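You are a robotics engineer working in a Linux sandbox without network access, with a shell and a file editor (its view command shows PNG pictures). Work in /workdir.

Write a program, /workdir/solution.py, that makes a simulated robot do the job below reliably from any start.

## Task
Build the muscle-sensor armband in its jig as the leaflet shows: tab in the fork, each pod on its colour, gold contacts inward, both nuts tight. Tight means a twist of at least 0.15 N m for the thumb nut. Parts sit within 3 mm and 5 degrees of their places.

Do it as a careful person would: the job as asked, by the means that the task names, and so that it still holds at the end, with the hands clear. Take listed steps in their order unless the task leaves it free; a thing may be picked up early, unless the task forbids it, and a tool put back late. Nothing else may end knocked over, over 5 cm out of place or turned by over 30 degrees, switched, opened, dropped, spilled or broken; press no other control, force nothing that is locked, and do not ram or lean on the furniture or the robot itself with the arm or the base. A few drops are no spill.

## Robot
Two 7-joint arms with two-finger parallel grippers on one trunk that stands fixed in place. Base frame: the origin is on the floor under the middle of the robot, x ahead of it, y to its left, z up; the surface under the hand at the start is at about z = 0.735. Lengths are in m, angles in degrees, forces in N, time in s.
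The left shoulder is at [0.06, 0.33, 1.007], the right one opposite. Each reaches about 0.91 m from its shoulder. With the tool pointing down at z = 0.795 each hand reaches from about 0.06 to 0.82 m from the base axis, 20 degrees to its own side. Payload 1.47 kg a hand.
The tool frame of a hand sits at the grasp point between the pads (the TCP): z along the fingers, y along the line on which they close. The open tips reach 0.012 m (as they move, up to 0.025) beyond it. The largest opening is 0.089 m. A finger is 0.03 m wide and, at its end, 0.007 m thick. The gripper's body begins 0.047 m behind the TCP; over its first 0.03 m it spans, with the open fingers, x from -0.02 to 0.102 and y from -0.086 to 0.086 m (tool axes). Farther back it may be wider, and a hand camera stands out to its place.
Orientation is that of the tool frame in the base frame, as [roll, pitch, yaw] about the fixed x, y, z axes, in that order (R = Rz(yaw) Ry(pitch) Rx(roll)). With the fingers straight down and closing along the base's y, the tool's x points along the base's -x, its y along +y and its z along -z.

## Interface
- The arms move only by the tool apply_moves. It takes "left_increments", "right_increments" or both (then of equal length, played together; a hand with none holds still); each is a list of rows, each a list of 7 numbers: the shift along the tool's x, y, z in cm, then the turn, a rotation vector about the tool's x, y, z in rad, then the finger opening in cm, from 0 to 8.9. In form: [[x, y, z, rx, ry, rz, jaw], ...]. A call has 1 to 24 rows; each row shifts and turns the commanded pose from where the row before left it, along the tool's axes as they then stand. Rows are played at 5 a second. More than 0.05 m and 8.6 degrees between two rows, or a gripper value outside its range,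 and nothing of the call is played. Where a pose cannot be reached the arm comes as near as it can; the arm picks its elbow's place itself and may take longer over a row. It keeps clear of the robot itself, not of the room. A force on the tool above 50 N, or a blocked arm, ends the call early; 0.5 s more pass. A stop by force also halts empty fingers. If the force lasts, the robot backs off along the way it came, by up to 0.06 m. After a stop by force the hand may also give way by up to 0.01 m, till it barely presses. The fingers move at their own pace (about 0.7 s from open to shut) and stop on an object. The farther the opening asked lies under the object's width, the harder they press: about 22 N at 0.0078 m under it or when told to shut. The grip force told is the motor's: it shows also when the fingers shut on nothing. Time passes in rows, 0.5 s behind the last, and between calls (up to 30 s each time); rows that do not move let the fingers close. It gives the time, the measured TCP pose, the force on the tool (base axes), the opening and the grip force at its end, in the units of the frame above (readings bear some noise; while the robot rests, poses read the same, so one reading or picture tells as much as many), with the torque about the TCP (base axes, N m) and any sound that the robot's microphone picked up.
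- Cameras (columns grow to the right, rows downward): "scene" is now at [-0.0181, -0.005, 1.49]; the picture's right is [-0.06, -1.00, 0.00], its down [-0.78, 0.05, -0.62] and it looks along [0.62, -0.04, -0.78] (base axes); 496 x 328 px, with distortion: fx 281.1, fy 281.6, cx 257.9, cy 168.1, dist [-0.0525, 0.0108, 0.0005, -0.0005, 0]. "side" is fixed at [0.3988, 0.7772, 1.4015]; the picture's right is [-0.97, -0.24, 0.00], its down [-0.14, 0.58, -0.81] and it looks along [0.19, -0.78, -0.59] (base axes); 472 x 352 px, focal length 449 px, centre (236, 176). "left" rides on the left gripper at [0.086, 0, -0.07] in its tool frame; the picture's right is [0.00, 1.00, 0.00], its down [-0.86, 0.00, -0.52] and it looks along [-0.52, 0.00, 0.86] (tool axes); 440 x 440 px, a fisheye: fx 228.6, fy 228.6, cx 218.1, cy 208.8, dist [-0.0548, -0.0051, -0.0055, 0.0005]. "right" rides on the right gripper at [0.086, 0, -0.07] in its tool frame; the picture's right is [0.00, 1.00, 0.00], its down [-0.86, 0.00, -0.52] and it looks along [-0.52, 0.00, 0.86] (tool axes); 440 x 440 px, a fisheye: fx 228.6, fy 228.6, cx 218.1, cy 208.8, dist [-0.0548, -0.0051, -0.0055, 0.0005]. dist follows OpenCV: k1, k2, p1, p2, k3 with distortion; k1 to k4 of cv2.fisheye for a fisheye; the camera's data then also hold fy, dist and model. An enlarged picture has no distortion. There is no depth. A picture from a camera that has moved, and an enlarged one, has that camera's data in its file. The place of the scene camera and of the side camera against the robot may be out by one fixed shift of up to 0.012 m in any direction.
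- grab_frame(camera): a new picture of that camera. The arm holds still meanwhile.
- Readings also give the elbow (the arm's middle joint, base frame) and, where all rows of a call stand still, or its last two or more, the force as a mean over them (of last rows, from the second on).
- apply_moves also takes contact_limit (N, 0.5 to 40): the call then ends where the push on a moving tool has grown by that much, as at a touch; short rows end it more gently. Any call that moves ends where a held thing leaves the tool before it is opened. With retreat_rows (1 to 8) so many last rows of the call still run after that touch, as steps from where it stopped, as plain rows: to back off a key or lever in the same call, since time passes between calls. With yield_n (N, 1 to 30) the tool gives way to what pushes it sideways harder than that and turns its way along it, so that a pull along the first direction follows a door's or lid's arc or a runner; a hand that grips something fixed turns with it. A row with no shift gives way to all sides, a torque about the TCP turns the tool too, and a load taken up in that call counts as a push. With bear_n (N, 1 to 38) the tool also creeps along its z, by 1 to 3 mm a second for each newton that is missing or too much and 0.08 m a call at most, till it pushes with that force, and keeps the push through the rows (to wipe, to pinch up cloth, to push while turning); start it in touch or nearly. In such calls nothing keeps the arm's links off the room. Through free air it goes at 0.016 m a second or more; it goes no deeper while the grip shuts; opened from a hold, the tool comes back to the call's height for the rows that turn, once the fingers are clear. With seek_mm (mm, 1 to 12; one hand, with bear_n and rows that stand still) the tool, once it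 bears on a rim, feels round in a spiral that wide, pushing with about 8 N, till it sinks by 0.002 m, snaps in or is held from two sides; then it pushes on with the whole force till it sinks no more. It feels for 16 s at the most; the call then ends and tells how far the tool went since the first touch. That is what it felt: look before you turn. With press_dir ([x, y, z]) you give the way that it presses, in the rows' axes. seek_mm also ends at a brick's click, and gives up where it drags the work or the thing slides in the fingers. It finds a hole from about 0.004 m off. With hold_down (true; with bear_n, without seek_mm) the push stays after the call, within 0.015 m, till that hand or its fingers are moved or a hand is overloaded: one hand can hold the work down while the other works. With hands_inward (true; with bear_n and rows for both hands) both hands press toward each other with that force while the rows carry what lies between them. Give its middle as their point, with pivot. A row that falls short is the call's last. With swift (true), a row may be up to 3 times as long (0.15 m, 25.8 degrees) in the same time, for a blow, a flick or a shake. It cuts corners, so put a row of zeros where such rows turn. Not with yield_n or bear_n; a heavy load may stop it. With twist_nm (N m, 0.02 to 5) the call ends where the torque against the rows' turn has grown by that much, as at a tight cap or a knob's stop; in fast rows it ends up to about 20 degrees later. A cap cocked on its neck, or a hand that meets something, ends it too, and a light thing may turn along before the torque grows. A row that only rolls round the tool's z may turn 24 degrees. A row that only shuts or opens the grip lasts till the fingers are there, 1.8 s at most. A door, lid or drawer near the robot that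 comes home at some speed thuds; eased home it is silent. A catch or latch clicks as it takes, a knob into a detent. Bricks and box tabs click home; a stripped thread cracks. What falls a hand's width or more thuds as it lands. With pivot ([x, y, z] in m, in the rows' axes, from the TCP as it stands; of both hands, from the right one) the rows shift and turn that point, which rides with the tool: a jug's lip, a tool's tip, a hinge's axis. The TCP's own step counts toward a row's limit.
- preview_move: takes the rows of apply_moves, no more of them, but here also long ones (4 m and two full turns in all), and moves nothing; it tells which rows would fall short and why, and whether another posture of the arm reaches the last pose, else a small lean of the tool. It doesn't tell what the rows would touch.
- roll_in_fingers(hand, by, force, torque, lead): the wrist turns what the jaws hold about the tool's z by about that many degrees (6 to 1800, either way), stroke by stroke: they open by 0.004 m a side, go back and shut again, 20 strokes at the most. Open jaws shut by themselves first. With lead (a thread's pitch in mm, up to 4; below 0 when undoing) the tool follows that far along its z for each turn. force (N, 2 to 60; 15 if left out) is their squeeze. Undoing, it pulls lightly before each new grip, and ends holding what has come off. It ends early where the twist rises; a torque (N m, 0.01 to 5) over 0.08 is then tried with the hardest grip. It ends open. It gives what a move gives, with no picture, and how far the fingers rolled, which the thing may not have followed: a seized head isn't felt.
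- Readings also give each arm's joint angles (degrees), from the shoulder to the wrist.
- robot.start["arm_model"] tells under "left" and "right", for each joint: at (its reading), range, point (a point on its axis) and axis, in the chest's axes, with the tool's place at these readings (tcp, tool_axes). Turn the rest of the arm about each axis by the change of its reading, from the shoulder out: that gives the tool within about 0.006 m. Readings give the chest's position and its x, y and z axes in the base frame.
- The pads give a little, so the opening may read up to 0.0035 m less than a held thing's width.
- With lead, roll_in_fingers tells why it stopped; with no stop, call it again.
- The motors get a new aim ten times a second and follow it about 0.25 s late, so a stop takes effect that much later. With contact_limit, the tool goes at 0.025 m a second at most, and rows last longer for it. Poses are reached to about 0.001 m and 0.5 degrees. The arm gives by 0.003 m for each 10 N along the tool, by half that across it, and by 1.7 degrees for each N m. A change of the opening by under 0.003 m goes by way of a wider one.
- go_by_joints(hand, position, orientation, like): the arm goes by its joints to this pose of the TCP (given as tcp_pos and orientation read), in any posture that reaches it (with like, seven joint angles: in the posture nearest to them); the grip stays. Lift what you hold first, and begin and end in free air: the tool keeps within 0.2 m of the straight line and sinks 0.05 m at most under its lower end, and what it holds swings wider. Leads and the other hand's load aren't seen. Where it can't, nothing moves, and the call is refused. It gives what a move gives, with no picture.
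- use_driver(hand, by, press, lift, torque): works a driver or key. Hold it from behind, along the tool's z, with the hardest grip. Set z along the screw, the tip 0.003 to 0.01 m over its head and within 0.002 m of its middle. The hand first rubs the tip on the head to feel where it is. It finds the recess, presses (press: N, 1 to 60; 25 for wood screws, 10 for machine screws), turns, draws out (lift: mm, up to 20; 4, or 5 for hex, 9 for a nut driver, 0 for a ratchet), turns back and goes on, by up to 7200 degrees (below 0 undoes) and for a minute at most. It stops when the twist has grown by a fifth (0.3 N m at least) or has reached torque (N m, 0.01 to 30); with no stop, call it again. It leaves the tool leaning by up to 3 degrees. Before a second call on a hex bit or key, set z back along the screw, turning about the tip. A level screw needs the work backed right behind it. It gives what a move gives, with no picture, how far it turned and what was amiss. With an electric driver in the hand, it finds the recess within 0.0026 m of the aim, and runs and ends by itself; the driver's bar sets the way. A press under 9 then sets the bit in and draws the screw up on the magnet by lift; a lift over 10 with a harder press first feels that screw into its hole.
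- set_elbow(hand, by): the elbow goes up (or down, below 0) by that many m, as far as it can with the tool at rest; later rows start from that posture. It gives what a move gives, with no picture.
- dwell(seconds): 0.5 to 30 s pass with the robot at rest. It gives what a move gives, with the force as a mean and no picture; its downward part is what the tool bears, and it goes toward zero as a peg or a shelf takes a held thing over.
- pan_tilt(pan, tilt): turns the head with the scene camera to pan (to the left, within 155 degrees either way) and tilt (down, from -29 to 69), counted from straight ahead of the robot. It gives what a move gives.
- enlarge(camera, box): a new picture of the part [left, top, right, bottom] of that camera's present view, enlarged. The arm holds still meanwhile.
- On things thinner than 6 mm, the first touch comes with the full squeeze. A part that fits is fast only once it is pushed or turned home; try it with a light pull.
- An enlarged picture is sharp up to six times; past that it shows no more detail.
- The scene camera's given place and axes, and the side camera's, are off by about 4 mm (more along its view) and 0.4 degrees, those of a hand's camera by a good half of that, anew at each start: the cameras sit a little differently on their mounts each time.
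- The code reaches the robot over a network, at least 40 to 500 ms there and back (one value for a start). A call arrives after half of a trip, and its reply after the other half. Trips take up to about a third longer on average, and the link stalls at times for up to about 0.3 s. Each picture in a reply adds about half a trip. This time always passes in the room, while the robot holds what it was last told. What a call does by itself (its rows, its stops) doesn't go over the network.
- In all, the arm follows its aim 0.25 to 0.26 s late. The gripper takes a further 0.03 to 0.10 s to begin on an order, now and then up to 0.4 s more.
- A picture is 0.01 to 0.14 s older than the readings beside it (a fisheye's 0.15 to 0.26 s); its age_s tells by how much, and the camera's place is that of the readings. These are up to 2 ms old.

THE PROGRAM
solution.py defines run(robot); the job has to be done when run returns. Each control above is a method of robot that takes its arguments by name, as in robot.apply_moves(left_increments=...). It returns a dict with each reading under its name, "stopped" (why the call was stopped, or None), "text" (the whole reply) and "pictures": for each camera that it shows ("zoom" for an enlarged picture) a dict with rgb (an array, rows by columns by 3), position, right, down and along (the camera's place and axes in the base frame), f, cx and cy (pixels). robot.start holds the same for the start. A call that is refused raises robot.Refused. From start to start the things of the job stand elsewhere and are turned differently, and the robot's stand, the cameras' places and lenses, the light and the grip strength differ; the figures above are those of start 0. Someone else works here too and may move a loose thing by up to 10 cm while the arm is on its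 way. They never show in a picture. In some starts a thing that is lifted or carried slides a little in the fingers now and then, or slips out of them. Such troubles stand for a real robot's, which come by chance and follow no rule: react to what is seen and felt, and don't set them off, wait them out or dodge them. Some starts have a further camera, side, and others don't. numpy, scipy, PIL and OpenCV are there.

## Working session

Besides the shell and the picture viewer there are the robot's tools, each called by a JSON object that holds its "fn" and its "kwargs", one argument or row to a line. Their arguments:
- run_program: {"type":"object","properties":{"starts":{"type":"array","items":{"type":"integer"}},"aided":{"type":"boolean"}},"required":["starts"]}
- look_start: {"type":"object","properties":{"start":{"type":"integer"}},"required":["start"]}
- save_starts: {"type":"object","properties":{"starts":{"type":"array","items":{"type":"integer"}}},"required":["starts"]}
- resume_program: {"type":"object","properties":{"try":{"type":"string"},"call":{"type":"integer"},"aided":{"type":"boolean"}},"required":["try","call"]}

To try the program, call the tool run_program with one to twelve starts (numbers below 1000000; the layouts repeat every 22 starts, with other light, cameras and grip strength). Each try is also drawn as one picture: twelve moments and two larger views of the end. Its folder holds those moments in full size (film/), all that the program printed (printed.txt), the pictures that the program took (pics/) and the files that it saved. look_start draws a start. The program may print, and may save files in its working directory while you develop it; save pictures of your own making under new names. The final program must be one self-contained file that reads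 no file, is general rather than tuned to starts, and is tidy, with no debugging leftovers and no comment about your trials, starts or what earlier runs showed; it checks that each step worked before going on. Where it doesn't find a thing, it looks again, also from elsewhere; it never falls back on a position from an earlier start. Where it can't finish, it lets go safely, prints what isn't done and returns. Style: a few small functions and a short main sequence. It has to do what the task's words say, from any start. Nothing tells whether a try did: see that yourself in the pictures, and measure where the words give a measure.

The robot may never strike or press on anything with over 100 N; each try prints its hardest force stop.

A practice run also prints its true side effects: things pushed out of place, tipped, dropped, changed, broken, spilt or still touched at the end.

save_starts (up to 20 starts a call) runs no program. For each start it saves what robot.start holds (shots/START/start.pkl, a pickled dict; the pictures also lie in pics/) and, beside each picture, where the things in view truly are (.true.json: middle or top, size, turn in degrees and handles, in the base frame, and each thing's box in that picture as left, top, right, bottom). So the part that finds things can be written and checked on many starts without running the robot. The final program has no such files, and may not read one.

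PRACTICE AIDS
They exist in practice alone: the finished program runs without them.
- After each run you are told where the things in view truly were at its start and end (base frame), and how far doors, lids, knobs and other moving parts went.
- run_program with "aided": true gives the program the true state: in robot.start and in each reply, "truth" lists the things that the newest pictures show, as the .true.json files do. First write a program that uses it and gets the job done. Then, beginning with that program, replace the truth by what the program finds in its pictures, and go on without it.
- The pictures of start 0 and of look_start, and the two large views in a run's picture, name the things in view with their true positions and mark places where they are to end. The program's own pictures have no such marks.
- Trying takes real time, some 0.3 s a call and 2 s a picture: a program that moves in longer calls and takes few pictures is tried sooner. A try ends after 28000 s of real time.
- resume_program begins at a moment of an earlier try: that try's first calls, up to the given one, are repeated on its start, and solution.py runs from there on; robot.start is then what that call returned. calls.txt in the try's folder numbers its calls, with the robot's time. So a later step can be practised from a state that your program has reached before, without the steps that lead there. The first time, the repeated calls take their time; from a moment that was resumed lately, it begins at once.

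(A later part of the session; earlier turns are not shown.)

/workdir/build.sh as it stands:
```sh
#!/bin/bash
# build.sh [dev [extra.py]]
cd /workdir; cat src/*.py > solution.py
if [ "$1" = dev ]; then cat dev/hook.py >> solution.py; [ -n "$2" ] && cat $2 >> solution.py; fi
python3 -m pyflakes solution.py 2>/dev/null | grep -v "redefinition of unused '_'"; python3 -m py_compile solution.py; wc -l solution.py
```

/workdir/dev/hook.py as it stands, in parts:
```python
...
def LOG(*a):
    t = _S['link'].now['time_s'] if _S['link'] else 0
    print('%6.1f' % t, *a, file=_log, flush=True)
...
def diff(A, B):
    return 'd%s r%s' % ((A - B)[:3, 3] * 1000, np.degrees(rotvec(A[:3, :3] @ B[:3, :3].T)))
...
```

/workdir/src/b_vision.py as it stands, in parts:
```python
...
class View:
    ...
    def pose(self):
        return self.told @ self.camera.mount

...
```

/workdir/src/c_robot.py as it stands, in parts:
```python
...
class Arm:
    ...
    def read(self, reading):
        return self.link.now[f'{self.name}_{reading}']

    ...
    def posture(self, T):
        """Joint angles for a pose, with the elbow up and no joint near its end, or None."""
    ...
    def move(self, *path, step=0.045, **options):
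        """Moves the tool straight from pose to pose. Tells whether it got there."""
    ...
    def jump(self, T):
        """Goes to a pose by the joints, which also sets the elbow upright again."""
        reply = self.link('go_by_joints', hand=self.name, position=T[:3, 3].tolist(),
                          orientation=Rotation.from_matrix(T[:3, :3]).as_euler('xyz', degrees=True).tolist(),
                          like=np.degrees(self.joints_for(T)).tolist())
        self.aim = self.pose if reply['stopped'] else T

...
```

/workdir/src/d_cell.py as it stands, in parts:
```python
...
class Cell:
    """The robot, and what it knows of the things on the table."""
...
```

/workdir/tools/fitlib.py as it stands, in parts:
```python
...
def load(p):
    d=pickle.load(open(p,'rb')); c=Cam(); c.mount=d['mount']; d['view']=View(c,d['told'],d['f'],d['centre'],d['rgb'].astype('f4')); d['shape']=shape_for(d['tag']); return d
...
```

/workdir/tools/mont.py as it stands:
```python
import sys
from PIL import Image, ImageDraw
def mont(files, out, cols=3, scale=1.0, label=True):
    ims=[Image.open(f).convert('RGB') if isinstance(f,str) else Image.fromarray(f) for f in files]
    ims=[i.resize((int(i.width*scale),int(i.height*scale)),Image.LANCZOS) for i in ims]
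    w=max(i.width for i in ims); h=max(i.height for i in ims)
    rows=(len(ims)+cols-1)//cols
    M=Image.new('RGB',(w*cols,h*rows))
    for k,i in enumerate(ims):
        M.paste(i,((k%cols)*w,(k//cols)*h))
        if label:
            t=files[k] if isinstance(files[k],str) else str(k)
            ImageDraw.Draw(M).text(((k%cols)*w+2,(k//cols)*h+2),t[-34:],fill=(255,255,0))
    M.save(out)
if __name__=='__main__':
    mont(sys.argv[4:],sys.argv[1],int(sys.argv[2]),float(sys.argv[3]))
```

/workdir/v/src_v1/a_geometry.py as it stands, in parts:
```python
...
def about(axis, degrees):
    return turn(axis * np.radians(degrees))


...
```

{"fn": "run_program", "kwargs": {
  "starts": [1,2,3,4],
  "aided": true
}}

```text
start 1: the program ran to its end; ended at 381 s after 131 calls; force stops 0; side effects: none; picture: runs/009_start1/film.png
truly, at the start (base frame, m): pod ring middle [0.66, 0.335, 0.768], turned 59.0 degrees; top ring middle [0.723, -0.279, 0.74], turned 141.0 degrees; sensor pod middle [0.717, -0.054, 0.762], turned -149.0 degrees; sensor pod middle [0.419, -0.125, 0.762], turned 43.0 degrees; sensor pod middle [0.641, 0.156, 0.77], turned -2.0 degrees; sensor pod middle [0.804, 0.021, 0.762], turned -35.0 degrees; sensor pod middle [0.526, 0.009, 0.762], turned 75.0 degrees; sensor pod middle [0.688, 0.054, 0.77], turned -116.0 degrees; sensor pod middle [0.571, 0.142, 0.762], turned 102.0 degrees; sensor pod middle [0.544, -0.103, 0.762], turned 57.0 degrees; thumb nut middle [0.517, 0.056, 0.742], turned -177.0 degrees; thumb nut middle [0.574, 0.054, 0.742], turned 59.0 degrees
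truly, at the end (base frame, m): pod ring middle [0.697, 0.1, 0.776], turned -90.0 degrees; top ring middle [0.723, -0.279, 0.74], turned 141.0 degrees; sensor pod middle [0.717, -0.054, 0.762], turned -149.0 degrees; sensor pod middle [0.419, -0.125, 0.762], turned 43.0 degrees; sensor pod middle [0.489, 0.134, 0.762], turned 3.0 degrees; sensor pod middle [0.804, 0.021, 0.762], turned -35.0 degrees; sensor pod middle [0.526, 0.009, 0.762], turned 75.0 degrees; sensor pod middle [0.472, -0.05, 0.762], turned -134.0 degrees; sensor pod middle [0.571, 0.142, 0.762], turned 102.0 degrees; sensor pod middle [0.544, -0.103, 0.762], turned 57.0 degrees; thumb nut middle [0.517, 0.056, 0.742], turned -177.0 degrees; thumb nut middle [0.574, 0.054, 0.742], turned 59.0 degrees
Trying again: the pod ring is not where it seemed to be.
Gave up: the pod ring is not to be found. Not done: pod ring, green pod, yellow pod, orange pod, red pod, black pod, white pod, purple pod, blue pod, top ring, first nut, second nut

start 2: the program crashed; ended at 96 s after 32 calls; force stops 0; side effects: pressed on wallx- with the arm or base; picture: runs/009_start2/film.png
truly, at the start (base frame, m): pod ring middle [0.595, 0.452, 0.768], turned -37.0 degrees; top ring middle [0.461, 0.123, 0.74], turned -136.0 degrees; sensor pod middle [0.626, 0.321, 0.762], turned 153.0 degrees; sensor pod middle [0.653, -0.074, 0.762], turned -141.0 degrees; sensor pod middle [0.821, -0.044, 0.762], turned 138.0 degrees; sensor pod middle [0.626, 0.177, 0.77], turned 80.0 degrees; sensor pod middle [0.476, -0.022, 0.762], turned -2.0 degrees; sensor pod middle [0.889, 0.475, 0.762], turned 151.0 degrees; sensor pod middle [0.762, 0.546, 0.762], turned 41.0 degrees; sensor pod middle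 [0.704, 0.164, 0.77], turned -141.0 degrees; thumb nut middle [0.474, -0.082, 0.742], turned 157.0 degrees; thumb nut middle [0.665, -0.185, 0.742], turned 132.0 degrees
truly, at the end (base frame, m): pod ring middle [0.595, 0.452, 0.768], turned -37.0 degrees; top ring middle [0.461, 0.123, 0.74], turned -136.0 degrees; sensor pod middle [0.626, 0.321, 0.762], turned 153.0 degrees; sensor pod middle [0.653, -0.074, 0.762], turned -141.0 degrees; sensor pod middle [0.821, -0.044, 0.762], turned 138.0 degrees; sensor pod middle [0.626, 0.177, 0.77], turned 80.0 degrees; sensor pod middle [0.476, -0.022, 0.762], turned -2.0 degrees; sensor pod middle [0.889, 0.475, 0.762], turned 151.0 degrees; sensor pod middle [0.762, 0.546, 0.762], turned 41.0 degrees; sensor pod middle [0.704, 0.164, 0.77], turned -141.0 degrees; thumb nut middle [0.474, -0.082, 0.742], turned 157.0 degrees; thumb nut middle [0.665, -0.185, 0.742], turned 132.0 degrees
Gave up: the right arm was stopped on its way. Not done: pod ring, green pod, yellow pod, orange pod, red pod, black pod, white pod, purple pod, blue pod, top ring, first nut, second nut
Traceback (most recent call last):
  File "solution.py", line 1133, in f
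    def f(*a, **k): return new(old, *a, **k)
                           ~~~^^^^^^^^^^^^^^
  File "solution.py", line 1239, in _
    try: old(robot)
         ~~~^^^^^^^
  File "solution.py", line 1115, in run
    cell.park(arm)
    ~~~~~~~~~^^^^^
  File "solution.py", line 756, in park
    arm.travel(arm.home, self.cloud())
    ~~~~~~~~~~^^^^^^^^^^^^^^^^^^^^^^^^
  File "solution.py", line 660, in travel
    raise Trouble(f'the {self.name} arm was stopped on its way')
<run_path>.Trouble: the right arm was stopped on its way

start 3: the program ran to its end; ended at 299 s after 120 calls; force stops 0; side effects: none; picture: runs/009_start3/film.png
truly, at the start (base frame, m): pod ring middle [0.609, 0.295, 0.768], turned 0.0 degrees; top ring middle [0.496, -0.122, 0.74], turned -90.0 degrees; sensor pod middle [0.774, 0.125, 0.762], turned 78.0 degrees; sensor pod middle [0.638, -0.3, 0.762], turned -44.0 degrees; sensor pod middle [0.732, 0.069, 0.77], turned 17.0 degrees; sensor pod middle [0.567, 0.484, 0.762], turned -142.0 degrees; sensor pod middle [0.434, -0.006, 0.762], turned -71.0 degrees; sensor pod middle [0.496, 0.3, 0.762], turned 28.0 degrees; sensor pod middle [0.578, 0.033, 0.77], turned 158.0 degrees; sensor pod middle [0.471, 0.043, 0.762], turned -98.0 degrees; thumb nut middle [0.605, -0.061, 0.742], turned -54.0 degrees; thumb nut middle [0.77, -0.248, 0.742], turned 73.0 degrees; headphones middle [0.905, -0.44, 0.772], turned -80.0 degrees; insulating tape middle [0.955, -0.3, 0.744], turned -90.0 degrees
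truly, at the end (base frame, m): pod ring middle [0.647, 0.1, 0.776], turned -90.0 degrees; top ring middle [0.496, -0.122, 0.74], turned -90.0 degrees; sensor pod middle [0.774, 0.125, 0.762], turned 78.0 degrees; sensor pod middle [0.638, -0.3, 0.762], turned -44.0 degrees; sensor pod middle [0.486, 0.201, 0.762], turned 0.0 degrees; sensor pod middle [0.567, 0.484, 0.762], turned -142.0 degrees; sensor pod middle [0.434, -0.006, 0.762], turned -71.0 degrees; sensor pod middle [0.496, 0.3, 0.762], turned 28.0 degrees; sensor pod middle [0.49, 0.124, 0.762], turned 179.0 degrees; sensor pod middle [0.471, 0.043, 0.762], turned -98.0 degrees; thumb nut middle [0.605, -0.061, 0.742], turned -54.0 degrees; thumb nut middle [0.77, -0.248, 0.742], turned 73.0 degrees
Trying again: the pod ring is not in the fingers.
Gave up: the pod ring is not to be found. Not done: pod ring, green pod, yellow pod, orange pod, red pod, black pod, white pod, purple pod, blue pod, top ring, first nut, second nut

start 4: the program ran to its end; ended at 878 s after 388 calls; force stops 0; side effects: none; picture: runs/009_start4/film.png
truly, at the start (base frame, m): pod ring middle [0.623, 0.282, 0.768], turned -69.0 degrees; top ring middle [0.641, -0.061, 0.74], turned -153.0 degrees; sensor pod middle [0.766, 0.001, 0.762], turned -124.0 degrees; sensor pod middle [0.632, -0.291, 0.762], turned -75.0 degrees; sensor pod middle [0.561, 0.069, 0.77], turned -147.0 degrees; sensor pod middle [0.704, 0.494, 0.762], turned -147.0 degrees; sensor pod middle [0.472, -0.255, 0.762], turned 42.0 degrees; sensor pod middle [0.5, 0.203, 0.762], turned -113.0 degrees; sensor pod middle [0.691, 0.103, 0.77], turned 126.0 degrees; sensor pod middle [0.606, -0.353, 0.762], turned -37.0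 degrees; thumb nut middle [0.813, -0.261, 0.742], turned 151.0 degrees; thumb nut middle [0.474, -0.123, 0.742], turned 140.0 degrees
truly, at the end (base frame, m): pod ring middle [0.647, 0.101, 0.776], turned -90.0 degrees; top ring middle [0.641, -0.061, 0.74], turned -153.0 degrees; sensor pod middle [0.685, 0.059, 0.771], turned 36.0 degrees; sensor pod middle [0.704, 0.084, 0.771], turned 72.0 degrees; sensor pod middle [0.704, 0.117, 0.771], turned 107.0 degrees; sensor pod middle [0.685, 0.143, 0.771], turned 143.0 degrees; sensor pod middle [0.472, -0.255, 0.762], turned 42.0 degrees; sensor pod middle [0.5, 0.203, 0.762], turned -113.0 degrees; sensor pod middle [0.605, 0.085, 0.771], turned -72.0 degrees; sensor pod middle [0.624, 0.059, 0.771], turned -36.0 degrees; thumb nut middle [0.813, -0.261, 0.742], turned 151.0 degrees; thumb nut middle [0.474, -0.123, 0.742], turned 140.0 degrees
Trying again: the white pod is not where it seemed to be.
Trying again: no grip on the white pod is free.
Trying again: no grip on the white pod is free.
Trying again: no grip on the white pod is free.
Trying again: no grip on the white pod is free.
Trying again: no grip on the white pod is free.
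Trying again: no grip on the white pod is free.
Gave up: the white pod does not go into its place. Not done: white pod, purple pod, blue pod, top ring, first nut, second nut
```

```bash
cd /workdir; for s in 1 3; do echo == $s; grep -v "found\|  move" runs/009_start$s/log.txt | sed 's/np.float64//g' | cut -c1-210 | tail -12; done; echo == 2; cut -c1-260 runs/009_start2/log.txt | head -24 | sed 's/np.float64//g'; tail -5 runs/009_start2/calls.txt | cut -c1-300
```

```text
== 1
 261.8   plan pod ring ('left', '(42.9 -31.2 27.5|yaw 54.0 tilt 0.0)', 0.0185, '(702.9 361.0 763.7|yaw 112.3 tilt 0.3)') real 0.5
 307.3   measure pod ring o017 g0.70 m523 g0.70 m523 (706.5 100.4 823.4|yaw -91.9 tilt 0.3) in tool d[ 2.2  0.9 -0.2] r[ 0.2 -0.1  1.3]
 319.1    call 110 apply_moves {'contact_limit': 4} stopped: stopped in row 10 (left hand): the force on the tool changed by as much as was asked; the commanded pose now lies on the row's line, as far along as 
 319.1   lower: left 6.2
 322.0   measure pod ring o018 g0.70 m534 g0.70 m534 (706.2 101.3 824.6|yaw -90.9 tilt 0.2) in tool d[-0.7 -0.9  1.1] r[-0.  -0.1 -0.1]
 334.3   lower: left -0.4
 341.1   inspect pod ring o019 g0.42 m158 g0.38 m109 g0.38 m115 g0.41 m152 (705.1 100.2 743.0|yaw -91.2 tilt 0.6) d[ 0.  -1.  -0.6] r[ 0.4  0.5 -0.3]
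 341.1 TROUBLE the pod ring is not where it seemed to be
 373.3 state 123
 378.6      jump left (270.0 450.0 1020.0|yaw 0.0 tilt 0.0) d[ 0.6 -0.5  0.7] r[ 0.  -0.1  0.1]
 378.6 survey o020 real 41 total 698
 378.6 END real 698
== 3
 240.5 TRANSFER pod ring seat (609.7 303.1 735.0|yaw 0.1 tilt 0.0)
 240.5   plan pod ring ('left', '(-16.4 50.4 27.5|yaw 18.0 tilt 0.0)', 0.0185, '(593.2 353.5 762.5|yaw 18.1 tilt 0.0)') real 0.5
 256.4   inspect pod ring o016 g0.72 m696 (609.7 303.7 734.5|yaw 0.2 tilt 0.2) d[ 0.   0.6 -0.5] r[-0.2  0.2  0. ]
 256.4   plan pod ring ('left', '(-16.4 50.4 27.5|yaw 18.0 tilt 0.0)', 0.0185, '(593.3 354.1 761.9|yaw 18.2 tilt 0.2)') real 0.3
 278.9   measure pod ring o017 g0.81 m632 g0.81 m631 (657.4 101.6 824.5|yaw -89.2 tilt 0.0) in tool d[-0.6 -1.9 -1.1] r[ 0.  -0.1 -0.6]
 286.9    call 110 apply_moves {'contact_limit': 4} stopped: stopped in row 14 (left hand): the held thing left the tool; the commanded pose is now the measured one | left joints allow a turn about the tool's z
 286.9   lower: left 35.9
 288.3 TROUBLE the pod ring is not in the fingers
 290.4 state 112
 295.6      jump left (270.0 450.0 1020.0|yaw 0.0 tilt 0.0) d[0.1 0.  0.4] r[-0.1 -0.1  0.1]
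 295.6 survey o018 real 39 total 522
 295.6 END real 522
== 2
   5.3      jump left (270.0 450.0 1020.0|yaw 0.0 tilt 0.0) d[-0.6  0.2 -0.3] r[-0.   0.2  0.2]
   9.0      jump right (270.0 -330.0 1020.0|yaw 0.0 tilt 0.0) d[ 0.  -0.3 -0.2] r[0.1 0.  0. ]
  33.2      move 13 left 22 {} (603.9 210.0 904.7|yaw 179.9 tilt 0.1) d[-0.1 -0.8  0.5] r[-0.1  0.  -0.1] F [0.4, -1.2, 0.4] gap 88.9 0.0 q3 6 q7 -166 
  41.0      move 16 left 28 {} (710.9 209.5 904.8|yaw -0.2 tilt 0.3) d[-0.  -0.8  0.6] r[-0.3 -0.1 -0.2] F [0.0, -0.2, 0.7] gap 88.9 0.1 q3 -19 q7 4 
  44.9      move 18 left 13 {} (657.2 156.8 905.4|yaw -90.4 tilt 0.2) d[ 0.  -0.3  1.2] r[-0.2  0.  -0.4] F [0.6, 0.0, -0.2] gap 88.9 0.1 q3 -4 q7 -76 
  52.7      move 21 left 28 {} (657.3 262.7 904.3|yaw 90.0 tilt 0.2) d[-0.4 -1.3  0.1] r[-0.  -0.2  0. ] F [-0.1, -0.6, -0.6] gap 88.9 0.0 q3 -38 q7 83 
  52.7 calibrate left (654.9 200.3 735.0|yaw -90.0 tilt 0.0) mount [-2.6 -1.4  0.4] [-0.3, 0.06, 0.12] [('o001', (0.7)), ('o002', (0.54)), ('o003', (0.52)), ('o004', (0.55))] leaflet (812.4 237.4 735.0|yaw -90.1 tilt 0.4
  66.2      move 23 left 18 {} (269.7 450.2 1018.5|yaw -0.1 tilt 0.2) d[-0.3  0.2 -1.5] r[ 0.1 -0.2 -0.1] F [0.3, 0.1, 0.1] gap 88.9 0.1 q3 -30 q7 1 
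  68.1      jump left (270.0 450.0 1020.0|yaw 0.0 tilt 0.0) d[ 0.3  0.2 -0.1] r[ 0.1 -0.2 -0.2]
  78.6      move 26 right 22 {} (570.4 174.6 889.2|yaw 179.1 tilt 14.9) d[-0.5  0.5  0.2] r[-0.2 -0.1  0. ] F [0.4, -0.2, 0.3] gap 88.9 0.0 q3 18 q7 -126 
  86.0      move 29 right 26 {} (644.8 142.6 903.2|yaw -4.1 tilt 30.0) d[-0.2 -0.1 -0.1] r[-0.  0.  0.] F [0.7, -0.4, -0.1] gap 88.9 0.1 q3 -14 q7 27 
  86.0 calibrate right (654.9 200.3 735.0|yaw -90.0 tilt 0.0) mount [-2.1  1.  -0.7] [0.22, -0.0, 0.05] [('o005', (0.47)), ('o006', (0.7))] leaflet (812.4 237.4 735.0|yaw -90.1 tilt 0.4)
  86.0 state 30
  93.9    call 31 apply_moves {} stopped: stopped in row 12 (right hand): the arm was blocked (forearm on something outside); the commanded pose is now the measured one | right joints allow a turn about the tool's z of: [160.0, -250.0] / the right forearm lean
  93.9      move 31 right 18 {} (428.3 -125.4 966.3|yaw 0.1 tilt 14.8) d[158.3 204.6 -53.7] r[11.5 -9.3  1. ] F [0.5, 0.4, 0.0] gap 88.9 0.0 q3 -21 q7 28 STOP
  95.9    call 32 apply_moves {} stopped: stopped in row 2 (right hand): the arm was blocked (forearm on something outside); the commanded pose is now the measured one | right joints allow a turn about the tool's z of: [160.0, -250.0] / the right forearm leant
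  95.9      move 32 right 8 {} (420.7 -127.5 961.7|yaw 1.5 tilt 13.2) d[150.7 202.5 -58.3] r[10.3 -8.2  2.2] F [-1.7, 0.0, 0.1] gap 88.9 0.1 q3 -15 q7 25 STOP
  95.9 Traceback (most recent call last):
  File "solution.py", line 1239, in _
    try: old(robot)
         ~~~^^^^^^^
  File "solution.py", line 1115, in run
    cell.park(arm)
    ~~~~~~~~~^^^^^
28 84.8 s apply_moves
29 86.0 s apply_moves
30 86.3 s enlarge
31 93.9 s apply_moves
32 95.9 s apply_moves
```

View /workdir/runs/009_start2/film.png

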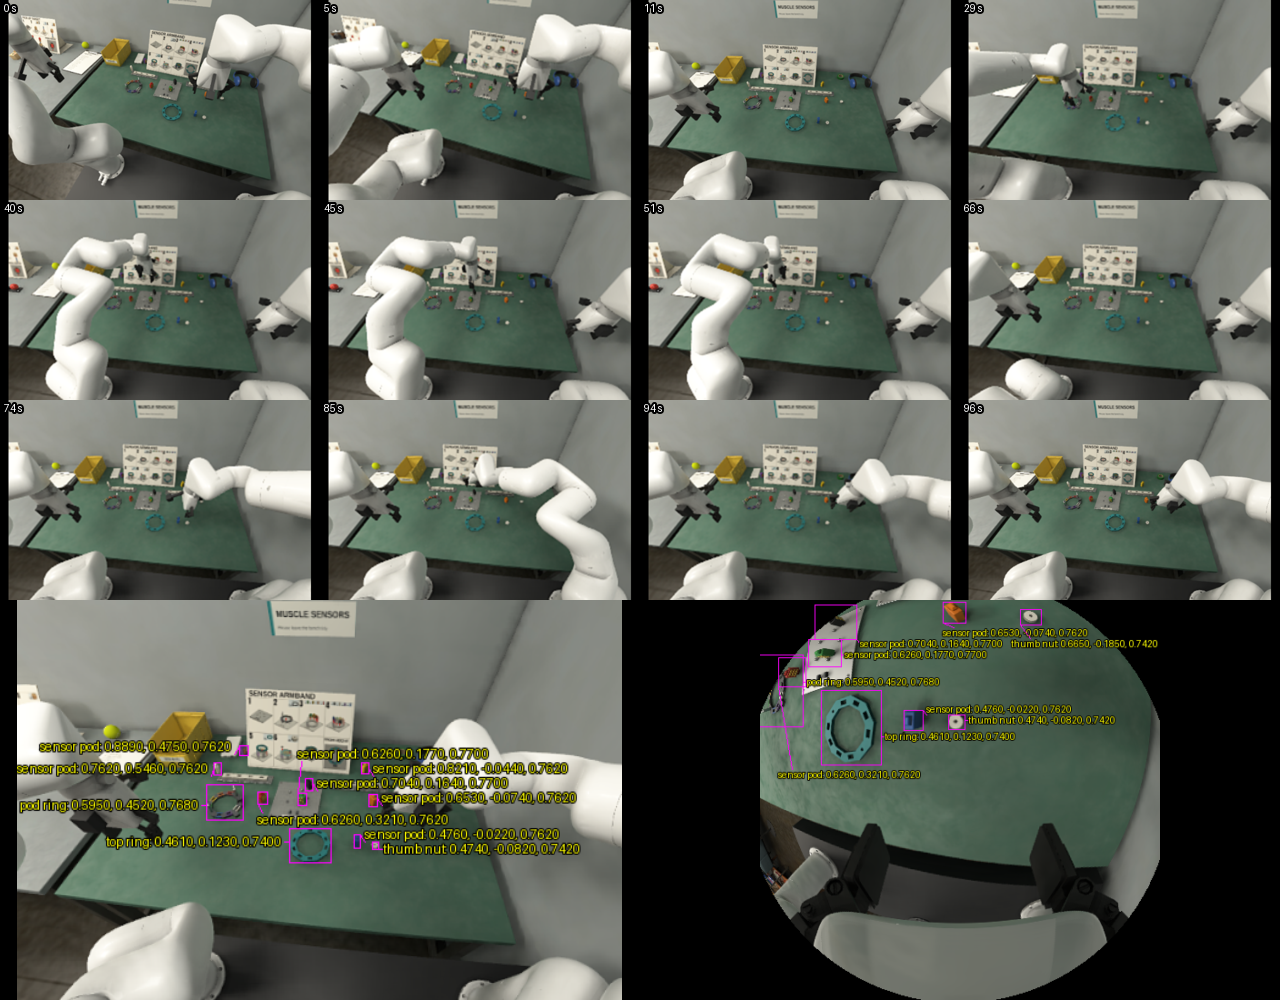

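```bash
cd /workdir && grep -m1 "blocked" runs/009_start2/log.txt; python3 - <<'E'
import pickle,numpy as np,glob
np.set_printoptions(precision=3,suppress=True)
for f in ['runs/009_start2/state_0030.pkl']+sorted(glob.glob('runs/009_start4/state*'))+sorted(glob.glob('runs/009_start1/state*')):
    d=pickle.load(open(f,'rb')); n=d['now']
    print(f[5:],[(n[h+'_joint angles'],n[h+'_elbow'],n[h+'_tcp_pos']) for h in ('left','right') if abs(n[h+'_tcp_pos'][0]-0.27)>0.02])
m=d['start']['arm_model']['right']
for k in m: print(k,np.array(m[k]))
E
python3 tools/mont.py v/m.jpg 2 0.7 runs/009_start1/o019*.jpg runs/009_start3/o016*.jpg runs/009_start1/o017*.jpg runs/009_start1/o018*.jpg;  grep -v "found\|  move" runs/009_start4/log.txt | sed 's/np.float64//g' | cut -c1-190 | grep -v "jump\|state\|plan\|survey"| head -70
```

```text
  93.9    call 31 apply_moves {} stopped: stopped in row 12 (right hand): the arm was blocked (forearm on something outside); the commanded pose is now the measured one | right joints allow a turn about the tool's z of: [160.0, -250.0] / the right forearm leant on something, up to 164 N / hardest press of base, trunk or arm so far: 156 N / stops so far: 1 / stopped in row 12 (right hand): the arm was blocked (forearm on something outside); the commanded pose is now the measured one
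009_start2/state_0030.pkl [([49.4, 41.7, -14.1, 80.6, 19.7, 29.5, 26.6], [0.2201, -0.1615, 1.1927], [0.6448, 0.1426, 0.9032])]
009_start4/state_0029.pkl [([42.0, 48.7, -15.8, 60.4, 14.9, 57.8, 26.4], [0.2571, -0.1675, 1.1623], [0.6768, 0.0748, 0.9112])]
009_start4/state_0058.pkl [([-5.0, 27.9, 41.2, 106.1, -19.9, 55.1, 90.5], [0.2359, 0.3118, 1.2467], [0.5229, 0.0435, 0.858])]
009_start4/state_0087.pkl [([10.1, 34.3, 33.2, 94.6, -17.5, 56.4, 94.3], [0.252, 0.2662, 1.2248], [0.5274, -0.0378, 0.8565])]
009_start4/state_0116.pkl [([8.8, 40.0, 27.7, 84.5, -20.4, 61.1, 5.9], [0.278, 0.2702, 1.2013], [0.6026, 0.0252, 0.8479])]
009_start4/state_0157.pkl [([7.6, 46.1, 21.1, 68.0, -16.6, 72.5, -10.5], [0.2994, 0.2822, 1.175], [0.6672, 0.1049, 0.8679])]
009_start4/state_0187.pkl [([-11.0, 57.2, 57.4, 69.3, -47.8, 78.5, -30.2], [0.3227, 0.3366, 1.143], [0.6679, 0.0981, 0.8642])]
009_start4/state_0216.pkl [([12.4, 71.6, 47.2, 34.7, -35.1, 72.2, -36.2], [0.3319, -0.2326, 1.0667], [0.7215, 0.0392, 0.8605])]
009_start4/state_0245.pkl [([-12.6, 4.5, 47.1, 138.9, -2.0, 24.1, -8.6], [0.1266, 0.3049, 1.2959], [0.4466, 0.056, 0.8541])]
009_start4/state_0276.pkl [([27.0, 63.7, -6.7, 36.2, 7.1, 81.2, 58.5], [0.3142, 0.2077, 1.0919], [0.7019, 0.0293, 0.8605])]
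009_start4/state_0305.pkl [([26.8, 41.9, 8.5, 74.2, -4.3, 64.7, 71.4], [0.2666, -0.217, 1.188], [0.6046, 0.0244, 0.864])]
009_start4/state_0335.pkl [([24.3, 68.4, 42.3, 33.4, -38.5, 86.4, -62.2], [0.3086, -0.181, 1.08], [0.6312, 0.0905, 0.8665])]
009_start4/state_0349.pkl [([3.1, 25.4, 30.2, 91.6, -14.3, 68.4, -35.1], [0.2256, 0.2957, 1.2508], [0.5694, 0.067, 0.9358])]
009_start4/state_0358.pkl []
009_start4/state_0364.pkl []
009_start4/state_0370.pkl []
009_start4/state_0376.pkl []
009_start4/state_0382.pkl []
009_start1/state_0029.pkl [([48.5, 39.1, -21.7, 86.1, 27.8, 28.6, 14.0], [0.2213, -0.1734, 1.2036], [0.6863, 0.0527, 0.9068])]
009_start1/state_0058.pkl [([-4.0, 15.5, 33.6, 119.9, -10.5, 48.0, 38.6], [0.1802, 0.3078, 1.2765], [0.4955, 0.0952, 0.8564])]
009_start1/state_0087.pkl [([14.9, 29.1, 36.8, 103.7, -21.4, 53.9, 17.0], [0.2257, 0.2535, 1.242], [0.4444, -0.079, 0.8543])]
009_start1/state_0123.pkl [([2.4, 50.2, 45.3, 62.6, -33.5, 79.2, 6.4], [0.3074, 0.2825, 1.165], [0.6492, 0.0266, 0.9194])]
at [  86.72  -19.9   -51.57  112.67  -15.75   80.3  -140.4 ]
range [[-175.  175.]
 [-116.  118.]
 [-175.  175.]
 [  -3.  181.]
 [-175.  175.]
 [ -95.  178.]
 [-175.  175.]]
point [[ 0.06  -0.33   0.   ]
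 [ 0.06  -0.33   0.   ]
 [ 0.054 -0.43   0.276]
 [ 0.097 -0.401  0.287]
 [ 0.38  -0.194  0.303]
 [ 0.38  -0.194  0.303]
 [ 0.439 -0.146  0.206]]
axis [[ 0.     0.     1.   ]
 [-0.998  0.057  0.   ]
 [-0.019 -0.34   0.94 ]
 [-0.578  0.771  0.267]
 [ 0.76   0.628 -0.167]
 [-0.637  0.771 -0.001]
 [ 0.002  0.    -1.   ]]
slides [False False False False False False False]
tcp [ 0.439 -0.146  0.056]
tool_axes [[-1.     0.    -0.002]
 [ 0.     1.     0.   ]
 [ 0.002  0.    -1.   ]]
  47.4 calibrate left (656.0 100.0 736.6|yaw -90.5 tilt 0.0) mount [2.7 0.2 2.9] [-0.02, -0.09, 0.39] [('o001', (0.5)), ('o002', (0.75)), ('o003', (0.54)), ('o004', (0.53))] leaflet (813.8 5
  74.9 calibrate right (656.0 100.0 736.6|yaw -90.5 tilt 0.0) mount [ 3.1  1.7 -1.5] [-0.18, -0.05, 0.48] [('o005', (0.5)), ('o006', (0.67))] leaflet (813.8 59.7 734.9|yaw -91.5 tilt 0.4)
  85.2 TRANSFER yellow pod aside (561.1 70.2 744.6|yaw 31.4 tilt 0.0)
 124.8   inspect yellow pod o008 g0.67 m71 (560.8 68.7 743.0|yaw 32.9 tilt 0.2) d[-0.2 -1.5 -1.6] r[-0.   0.2  1.5]
 140.9   measure yellow pod o009 g0.69 m87 g0.70 m95 (491.9 68.5 819.7|yaw 44.2 tilt 1.7) in tool d[0.  2.6 4.9] r[-0.9  1.6  0.9]
 150.3   lower: left -1.2
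 156.0   inspect yellow pod o010 g0.80 m94 (490.0 69.2 734.4|yaw 45.1 tilt 0.3) d[-0.  -0.8 -2.2] r[-0.2  0.1  0.1]
 156.0 RESULT yellow pod not seated (490.0 69.2 734.4|yaw 45.1 tilt 0.3)
 165.2 TRANSFER white pod aside (693.4 102.6 744.6|yaw -53.3 tilt 0.0)
 178.0   inspect white pod o012 g0.49 m40 g0.51 m41 g0.45 m37 g0.51 m41 (692.3 102.8 742.5|yaw -54.0 tilt 0.5) d[-1.1  0.2 -2.1] r[-0.4  0.3 -0.8]
 199.0   measure white pod o013 g0.68 m93 g0.68 m93 (492.2 -17.1 819.9|yaw -46.2 tilt 3.6) in tool d[-1.8 -0.5  2.8] r[1.  3.2 1. ]
 208.3   lower: left -1.4
 214.2   inspect white pod o014 g0.83 m108 (496.3 -18.2 734.8|yaw -43.3 tilt 0.3) d[ 2.3 -0.2 -1.8] r[-0.3  0.1  1.7]
 214.2 RESULT white pod not seated (496.3 -18.2 734.8|yaw -43.3 tilt 0.3)
 223.4 TRANSFER pod ring seat (633.1 285.0 736.6|yaw -69.6 tilt 0.0)
 236.1   inspect pod ring o016 g0.52 m397 g0.52 m390 g0.52 m388 g0.52 m390 (630.7 285.0 734.9|yaw -69.3 tilt 0.7) d[-2.4 -0.  -1.7] r[0.1 0.7 0.3]
 275.8   measure pod ring o017 g0.80 m678 g0.80 m678 (657.3 100.1 824.0|yaw -91.9 tilt 0.6) in tool d[ 1.2 -0.7 -0. ] r[0.1 0.6 1.3]
 288.2   lower: left -0.8
 294.2   inspect pod ring o018 g0.50 m319 g0.50 m318 g0.50 m318 g0.50 m318 (655.4 100.8 742.5|yaw -90.5 tilt 0.6) d[-0.7  0.8 -2.1] r[0.2 0.6 0. ]
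 294.2 RESULT pod ring done (655.4 100.8 742.5|yaw -90.5 tilt 0.6)
 331.1 TRANSFER green pod seat (708.4 494.0 736.6|yaw 31.8 tilt 0.0)
 344.6   inspect green pod o020 g0.67 m66 (704.3 493.2 735.7|yaw 32.6 tilt 1.5) d[-4.1 -0.8 -0.9] r[-1.1  1.   0.8]
 362.9   measure green pod o021 g0.77 m101 g0.77 m101 (686.2 141.6 824.2|yaw -33.3 tilt 2.4) in tool d[2.  2.3 1.1] r[ 0.1  3.1 -3.1]
 372.0    call 139 apply_moves {'contact_limit': 4} stopped: stopped in row 10 (left hand): the force on the tool changed by as much as was asked; the commanded pose now lies on the row's li
 372.0   lower: left 9.5
 374.7   measure green pod o022 g0.73 m90 g0.73 m91 (684.3 144.3 824.2|yaw -36.2 tilt 0.4) in tool d[-0.9 -1.5  0.5] r[-0.   0.3 -0.3]
 384.0    call 145 apply_moves {'contact_limit': 4} stopped: stopped in row 10 (left hand): the force on the tool changed by as much as was asked; the commanded pose now lies on the row's li
 384.0   lower: left 5.8
 386.7   measure green pod o023 g0.74 m93 g0.74 m93 (685.0 142.3 824.6|yaw -36.9 tilt 0.7) in tool d[ 0.1 -0.   0. ] r[-0.1 -0.1  0.3]
 396.8    call 151 apply_moves {'contact_limit': 4} stopped: stopped in row 15 (left hand): the force on the tool changed by as much as was asked; the commanded pose now lies on the row's li
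 396.8   lower: left 2.0
 402.8   inspect green pod o024 g0.64 m66 (687.2 142.0 743.3|yaw -37.9 tilt 0.8) d[ 0.3 -1.3  0.2] r[-0.7 -1.2 -1.4]
 402.8 RESULT green pod done (687.2 142.0 743.3|yaw -37.9 tilt 0.8)
 412.1 TRANSFER yellow pod seat (490.0 69.2 734.4|yaw 45.1 tilt 0.3)
 427.1   inspect yellow pod o026 g0.72 m83 (489.3 69.9 734.1|yaw 45.4 tilt 0.3) d[-0.7  0.7 -0.3] r[-0.  -0.   0.2]
 448.2   measure yellow pod o027 g0.60 m72 g0.61 m78 (706.7 115.8 826.0|yaw -71.5 tilt 1.7) in tool d[ 0.7  0.2 -0.6] r[-0.2  2.2 -1. ]
 458.6   lower: left 1.2
 464.3   inspect yellow pod o028 g0.65 m66 (705.4 116.2 744.3|yaw -73.7 tilt 0.9) d[-0.5 -0.5  1.5] r[ 0.5  0.1 -1.2]
 464.3 RESULT yellow pod done (705.4 116.2 744.3|yaw -73.7 tilt 0.9)
 473.2 TRANSFER orange pod seat (629.3 -291.0 736.6|yaw 105.7 tilt 0.0)
 487.6   inspect orange pod o030 g0.62 m47 (630.5 -290.5 734.8|yaw 104.7 tilt 0.5) d[ 1.2  0.6 -1.8] r[-0.5  0.2 -1. ]
 509.0   measure orange pod o031 g0.74 m79 g0.74 m79 (707.6 82.7 829.1|yaw -109.3 tilt 0.8) in tool d[1.2 0.7 0.5] r[0.  0.4 0.5]
 519.1   lower: left 1.1
 524.8   inspect orange pod o032 g0.76 m64 (707.5 83.5 742.6|yaw -108.5 tilt 0.4) d[ 1.8 -0.5 -0. ] r[-0.4 -0.8  0. ]
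 524.8 RESULT orange pod done (707.5 83.5 742.6|yaw -108.5 tilt 0.4)
 534.9 TRANSFER red pod seat (765.3 0.1 736.6|yaw 53.6 tilt 0.0)
 549.3   inspect red pod o034 g0.71 m70 (764.7 1.2 734.0|yaw 55.3 tilt 0.3) d[-0.5  1.2 -2.6] r[0.3 0.2 1.7]
 568.7   measure red pod o035 g0.65 m105 g0.65 m105 (490.2 69.9 826.4|yaw 44.1 tilt 1.0) in tool d[ 0.1 -0.1  0.2] r[-0.6  0.7  0.6]
 578.5   lower: left -1.1
 584.8   inspect red pod o036 g0.71 m71 (489.7 70.4 735.3|yaw 45.4 tilt 0.5) d[-0.3  0.4 -1.3] r[0.3 0.4 0.4]
 584.8 RESULT red pod not seated (489.7 70.4 735.3|yaw 45.4 tilt 0.5)
 592.3 TRANSFER red pod seat (489.7 70.4 735.3|yaw 45.4 tilt 0.5)
 608.9   inspect red pod o038 g0.82 m97 (491.1 71.3 733.7|yaw 45.7 tilt 0.4) d[ 1.5  0.9 -1.6] r[-0.7 -0.2  0.4]
 629.9   measure red pod o039 g0.68 m77 g0.69 m80 (688.0 57.0 825.7|yaw -144.9 tilt 0.9) in tool d[ 1.8  1.4 -0.5] r[0.  1.  0.2]
 640.3   lower: left 0.8
 646.3   inspect red pod o040 g0.59 m48 g0.58 m46 g0.59 m48 g0.62 m56 (687.6 58.0 744.9|yaw -144.5 tilt 2.5) d[1.5 0.4 2.1] r[ 1.6 -2.3  0. ]
 646.3 RESULT red pod done (687.6 58.0 744.9|yaw -144.5 tilt 2.5)
 664.0 TRANSFER black pod seat (602.5 -353.0 736.6|yaw 143.1 tilt 0.0)
 677.2   inspect black pod o042 g0.70 m69 (606.0 -354.8 735.1|yaw 142.3 tilt 1.5) d[ 3.5 -1.8 -1.5] r[-1.2 -0.9 -0.9]
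 693.7   measure black pod o043 g0.70 m83 g0.69 m83 (623.7 59.6 821.3|yaw 143.3 tilt 0.7) in tool d[-1.6 -0.1  1.5] r[-0.3  1.1  0. ]
 704.1    call 299 apply_moves {'contact_limit': 4} stopped: stopped in row 15 (right hand): the force on the tool changed by as much as was asked; the commanded pose now lies on the row's l
 704.1   lower: left 0.0
 709.9   inspect black pod o044 g0.54 m48 g0.67 m64 (624.6 56.4 744.6|yaw 143.1 tilt 1.8) d[ 0.8 -1.7  1.2] r[-1.6 -1.7 -0.4]
 709.9 RESULT black pod done (624.6 56.4 744.6|yaw 143.1 tilt 1.8)
 721.9 TRANSFER white pod seat (496.3 -18.2 734.8|yaw -43.3 tilt 0.3)
 736.0   inspect white pod o046 g0.55 m50 g0.54 m47 g0.54 m49 g0.54 m47 (496.8 -16.6 735.2|yaw -43.7 tilt 0.7) d[0.5 1.6 0.3] r[ 0.  -0.7 -0.3]
 765.0   measure white pod o047 g0.78 m103 g0.78 m103 (607.9 85.3 823.9|yaw 106.6 tilt 0.8) in tool d[-1.4  2.  -0.4] r[-0.2  0.3  0.8]
 775.0    call 329 apply_moves {'contact_limit': 4} stopped: stopped in row 14 (right hand): the force on the tool changed by as much as was asked; the commanded pose now lies on the row's l
 775.0   lower: left 3.0
 781.1   inspect white pod o048 g0.62 m57 (605.3 86.2 746.1|yaw 108.2 tilt 1.9) d[0.5 1.4 2.4] r[1.4 0.4 0.7]
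```

View /workdir/v/m.jpg

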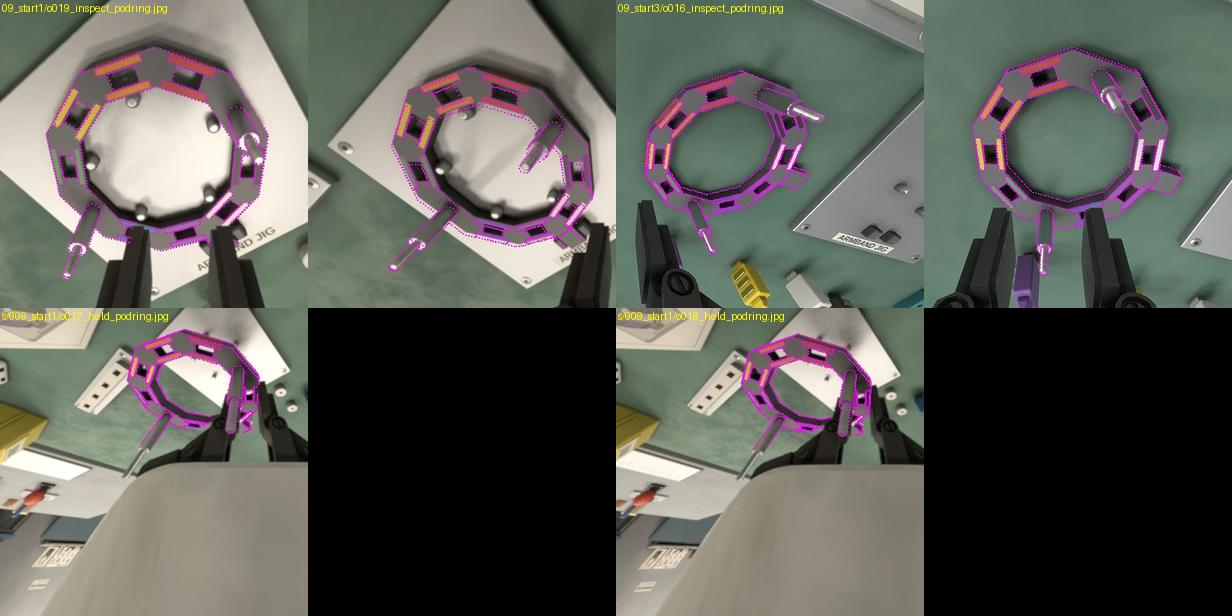

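```bash
cd /workdir && cat > dev/x2.py <<'E'

def run(robot):
    cell = Cell(robot); L = cell.link
    for a in cell.arms: a.jump(a.home)
    L('pan_tilt', pan=6, tilt=49)
    arm = cell.arms[0]
    A = pose([0.58, 0.1, 0.88], about(X, 180)); arm.jump(A)
    box = [150, 100, 290, 240]
    def shot(): 
        r = L('enlarge', camera='left', box=box); p = r['pictures']['zoom']
        return np.float32(p['rgb']).mean(2), p, r
    for k, step in enumerate((0.02, 0.02, 0.045)):
        arm.move(A @ pose(0.08 * Y * (1 - k % 2)), step=step); p0 = arm.pose
        a, pa, ra = shot(); b, pb, rb = shot(); L('dwell', seconds=0.5); c, pc, rc = shot()
        LOG('shift', cv2.phaseCorrelate(a, c)[0], cv2.phaseCorrelate(b, c)[0], 'f', pa['f'], 'age', pa.get('age_s'), 'pos', (np.array(pa['position']) - pc['position']) * 1000, diff(p0, arm.pose), list(ra.keys())[:4])
    for T in (pose([0.45, -0.1, 0.9], about(Z, 120) @ about(X, 180)), pose([0.7, 0.4, 0.9], about(Z, -90) @ about(X, 180)), pose([0.7, 0.38, 0.9], about(Z, -90) @ about(X, 180)), arm.home):
        q0, t0 = np.array(arm.read('joint angles')), L.now['time_s']
        arm.jump(T); q1 = np.array(arm.read('joint angles'))
        LOG('dq', q1 - q0, 'miss', q1 - np.degrees(arm.posture(T)), 't', L.now['time_s'] - t0, L.now['text'][-300:].split('\n')[-3:])
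E
./build.sh dev dev/x2.py
```

```text
1261 solution.py
```

{"fn": "run_program", "kwargs": {
  "starts": [1],
  "aided": true
}}

```text
start 1: the program ran to its end; ended at 37 s after 23 calls; force stops 0; side effects: none; picture: runs/010_start1/film.png
truly, at the start (base frame, m): pod ring middle [0.66, 0.335, 0.768], turned 59.0 degrees; top ring middle [0.723, -0.279, 0.74], turned 141.0 degrees; sensor pod middle [0.717, -0.054, 0.762], turned -149.0 degrees; sensor pod middle [0.419, -0.125, 0.762], turned 43.0 degrees; sensor pod middle [0.641, 0.156, 0.77], turned -2.0 degrees; sensor pod middle [0.804, 0.021, 0.762], turned -35.0 degrees; sensor pod middle [0.526, 0.009, 0.762], turned 75.0 degrees; sensor pod middle [0.688, 0.054, 0.77], turned -116.0 degrees; sensor pod middle [0.571, 0.142, 0.762], turned 102.0 degrees; sensor pod middle [0.544, -0.103, 0.762], turned 57.0 degrees; thumb nut middle [0.517, 0.056, 0.742], turned -177.0 degrees; thumb nut middle [0.574, 0.054, 0.742], turned 59.0 degrees
truly, at the end (base frame, m): pod ring middle [0.66, 0.335, 0.768], turned 59.0 degrees; top ring middle [0.723, -0.279, 0.74], turned 141.0 degrees; sensor pod middle [0.717, -0.054, 0.762], turned -149.0 degrees; sensor pod middle [0.419, -0.125, 0.762], turned 43.0 degrees; sensor pod middle [0.641, 0.156, 0.77], turned -2.0 degrees; sensor pod middle [0.804, 0.021, 0.762], turned -35.0 degrees; sensor pod middle [0.526, 0.009, 0.762], turned 75.0 degrees; sensor pod middle [0.688, 0.054, 0.77], turned -116.0 degrees; sensor pod middle [0.571, 0.142, 0.762], turned 102.0 degrees; sensor pod middle [0.544, -0.103, 0.762], turned 57.0 degrees; thumb nut middle [0.517, 0.056, 0.742], turned -177.0 degrees; thumb nut middle [0.574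, 0.054, 0.742], turned 59.0 degrees
```

```bash
cd /workdir && cut -c1-420 runs/010_start1/log.txt; cat runs/010_start1/calls.txt | tail -8
```

```text
   4.1      jump left (270.0 450.0 1020.0|yaw 0.0 tilt 0.0) d[-0.3  0.   0. ] r[-0.1  0.  -0.1]
   7.8      jump right (270.0 -330.0 1020.0|yaw 0.0 tilt 0.0) d[ 0.   0.3 -0.2] r[0.1 0.2 0.1]
  11.6      jump left (580.0 100.0 880.0|yaw 0.0 tilt 0.0) d[-0.1 -0.1 -0.4] r[ 0.  -0.  -0.2]
  13.3      move 5 left 1 {'step': 0.02} (578.8 19.6 879.8|yaw -0.2 tilt 0.0) d[-1.2 -0.4 -0.2] r[ 0.  -0.  -0.2] F [0.8, 0.9, 0.7] gap 88.6 0.0 q3 3 q7 32 
  15.3 shift (0.4157402342974308, 0.02352374555388792) (0.4331451006134728, -0.03345996920165817) f 624.8 age 0.215 pos [-0.1 -0.3 -0.1] d[ 0.  -0.2 -0.4] r[ 0.1 -0.   0. ] ['stopped', 'text', '2.73 times; it has an f, cx and cy of its own', 'truth']
  17.4      move 10 left 1 {'step': 0.02} (579.5 100.7 880.8|yaw -0.2 tilt 0.1) d[-0.5  0.7  0.8] r[-0.1  0.  -0.2] F [-0.1, 1.1, 0.4] gap 88.6 0.0 q3 1 q7 24 
  19.4 shift (0.17774769621973974, 0.08273410744425291) (-0.581479687486393, 0.09493963267831873) f 624.8 age 0.221 pos [0.  0.2 0.1] d[0.  0.2 0. ] r[0. 0. 0.] ['stopped', 'text', '2.73 times; it has an f, cx and cy of its own', 'truth']
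  20.9      move 15 left 1 {'step': 0.045} (578.2 20.7 881.5|yaw -0.1 tilt 0.1) d[-1.8  0.7  1.5] r[ 0.1 -0.  -0.1] F [0.1, -0.6, 0.5] gap 88.6 0.0 q3 3 q7 32 
  22.9 shift (-1.2958230082276998, -0.7811678064547607) (0.5281242790791509, -0.23321070356163887) f 624.8 age 0.192 pos [ 0.  -0.4  0.1] d[0.3 0.2 0.7] r[ 0.2 -0.   0.1] ['stopped', 'text', '2.73 times; it has an f, cx and cy of its own', 'truth']
  26.9      jump left (450.0 -100.0 900.0|yaw 120.0 tilt 0.0) d[ 0.4 -0.5 -0.1] r[ 0.1 -0.3  0. ]
  26.9 dq [ 20.   -5.7  -3.7   5.5   1.8   0.  136.1] miss [ 0.6 -0.  -0.7  0.1  0.1 -0.3  0. ] t 4.0 ['chest position: [-0.0, 0.0, 1.007]', 'chest axes: [[1.0, 0.0, 0.0], [0.0, 1.0, 0.0], [0.0, 0.0, 1.0]]', 'head pan, tilt: [5.9, 49.0]']
  33.0      jump left (700.0 400.0 900.0|yaw -90.0 tilt 0.0) d[-0.2  0.2  0.1] r[-0.1  0.  -0.2]
  33.0 dq [ -55.5   13.4    1.9  -21.2   -0.8    8.1 -263.9] miss [-0.9 -0.1  1.2  0.  -0.7  0.1  0.1] t 6.100000000000001 ['chest position: [-0.0, 0.0, 1.007]', 'chest axes: [[1.0, 0.0, 0.0], [0.0, 1.0, 0.0], [0.0, 0.0, 1.0]]', 'head pan, tilt: [5.9, 49.0]']
  33.9      jump left (700.0 380.0 900.0|yaw -90.0 tilt 0.0) d[-0.2  0.7  0.2] r[-0.   0.  -0.1]
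  33.9 dq [ 1.5 -0.4  0.3  0.7 -0.3 -0.3  2. ] miss [-1.2 -0.   1.5  0.  -1.   0.1  0.4] t 0.8999999999999986 ['chest position: [-0.0, 0.0, 1.007]', 'chest axes: [[1.0, 0.0, 0.0], [0.0, 1.0, 0.0], [0.0, 0.0, 1.0]]', 'head pan, tilt: [5.9, 49.0]']
  36.5      jump left (270.0 450.0 1020.0|yaw 0.0 tilt 0.0) d[-0.5 -0.3 -0.3] r[ 0.2 -0.1 -0.1]
  36.5 dq [-24.2 -86.2  -1.4  71.9   0.9  14.   64.4] miss [-0.1 -0.3  0.1  0.2 -0.1 -0.1  0. ] t 2.6000000000000014 ['chest position: [-0.0, 0.0, 1.007]', 'chest axes: [[1.0, 0.0001, 0.0], [-0.0001, 1.0, 0.0], [0.0, 0.0, 1.0]]', 'head pan, tilt: [5.9, 49.0]']
16 21.2 s enlarge
17 21.5 s enlarge
18 22.9 s dwell
19 23.1 s enlarge
20 26.9 s go_by_joints
21 33.0 s go_by_joints
22 33.9 s go_by_joints
23 36.5 s go_by_joints
```

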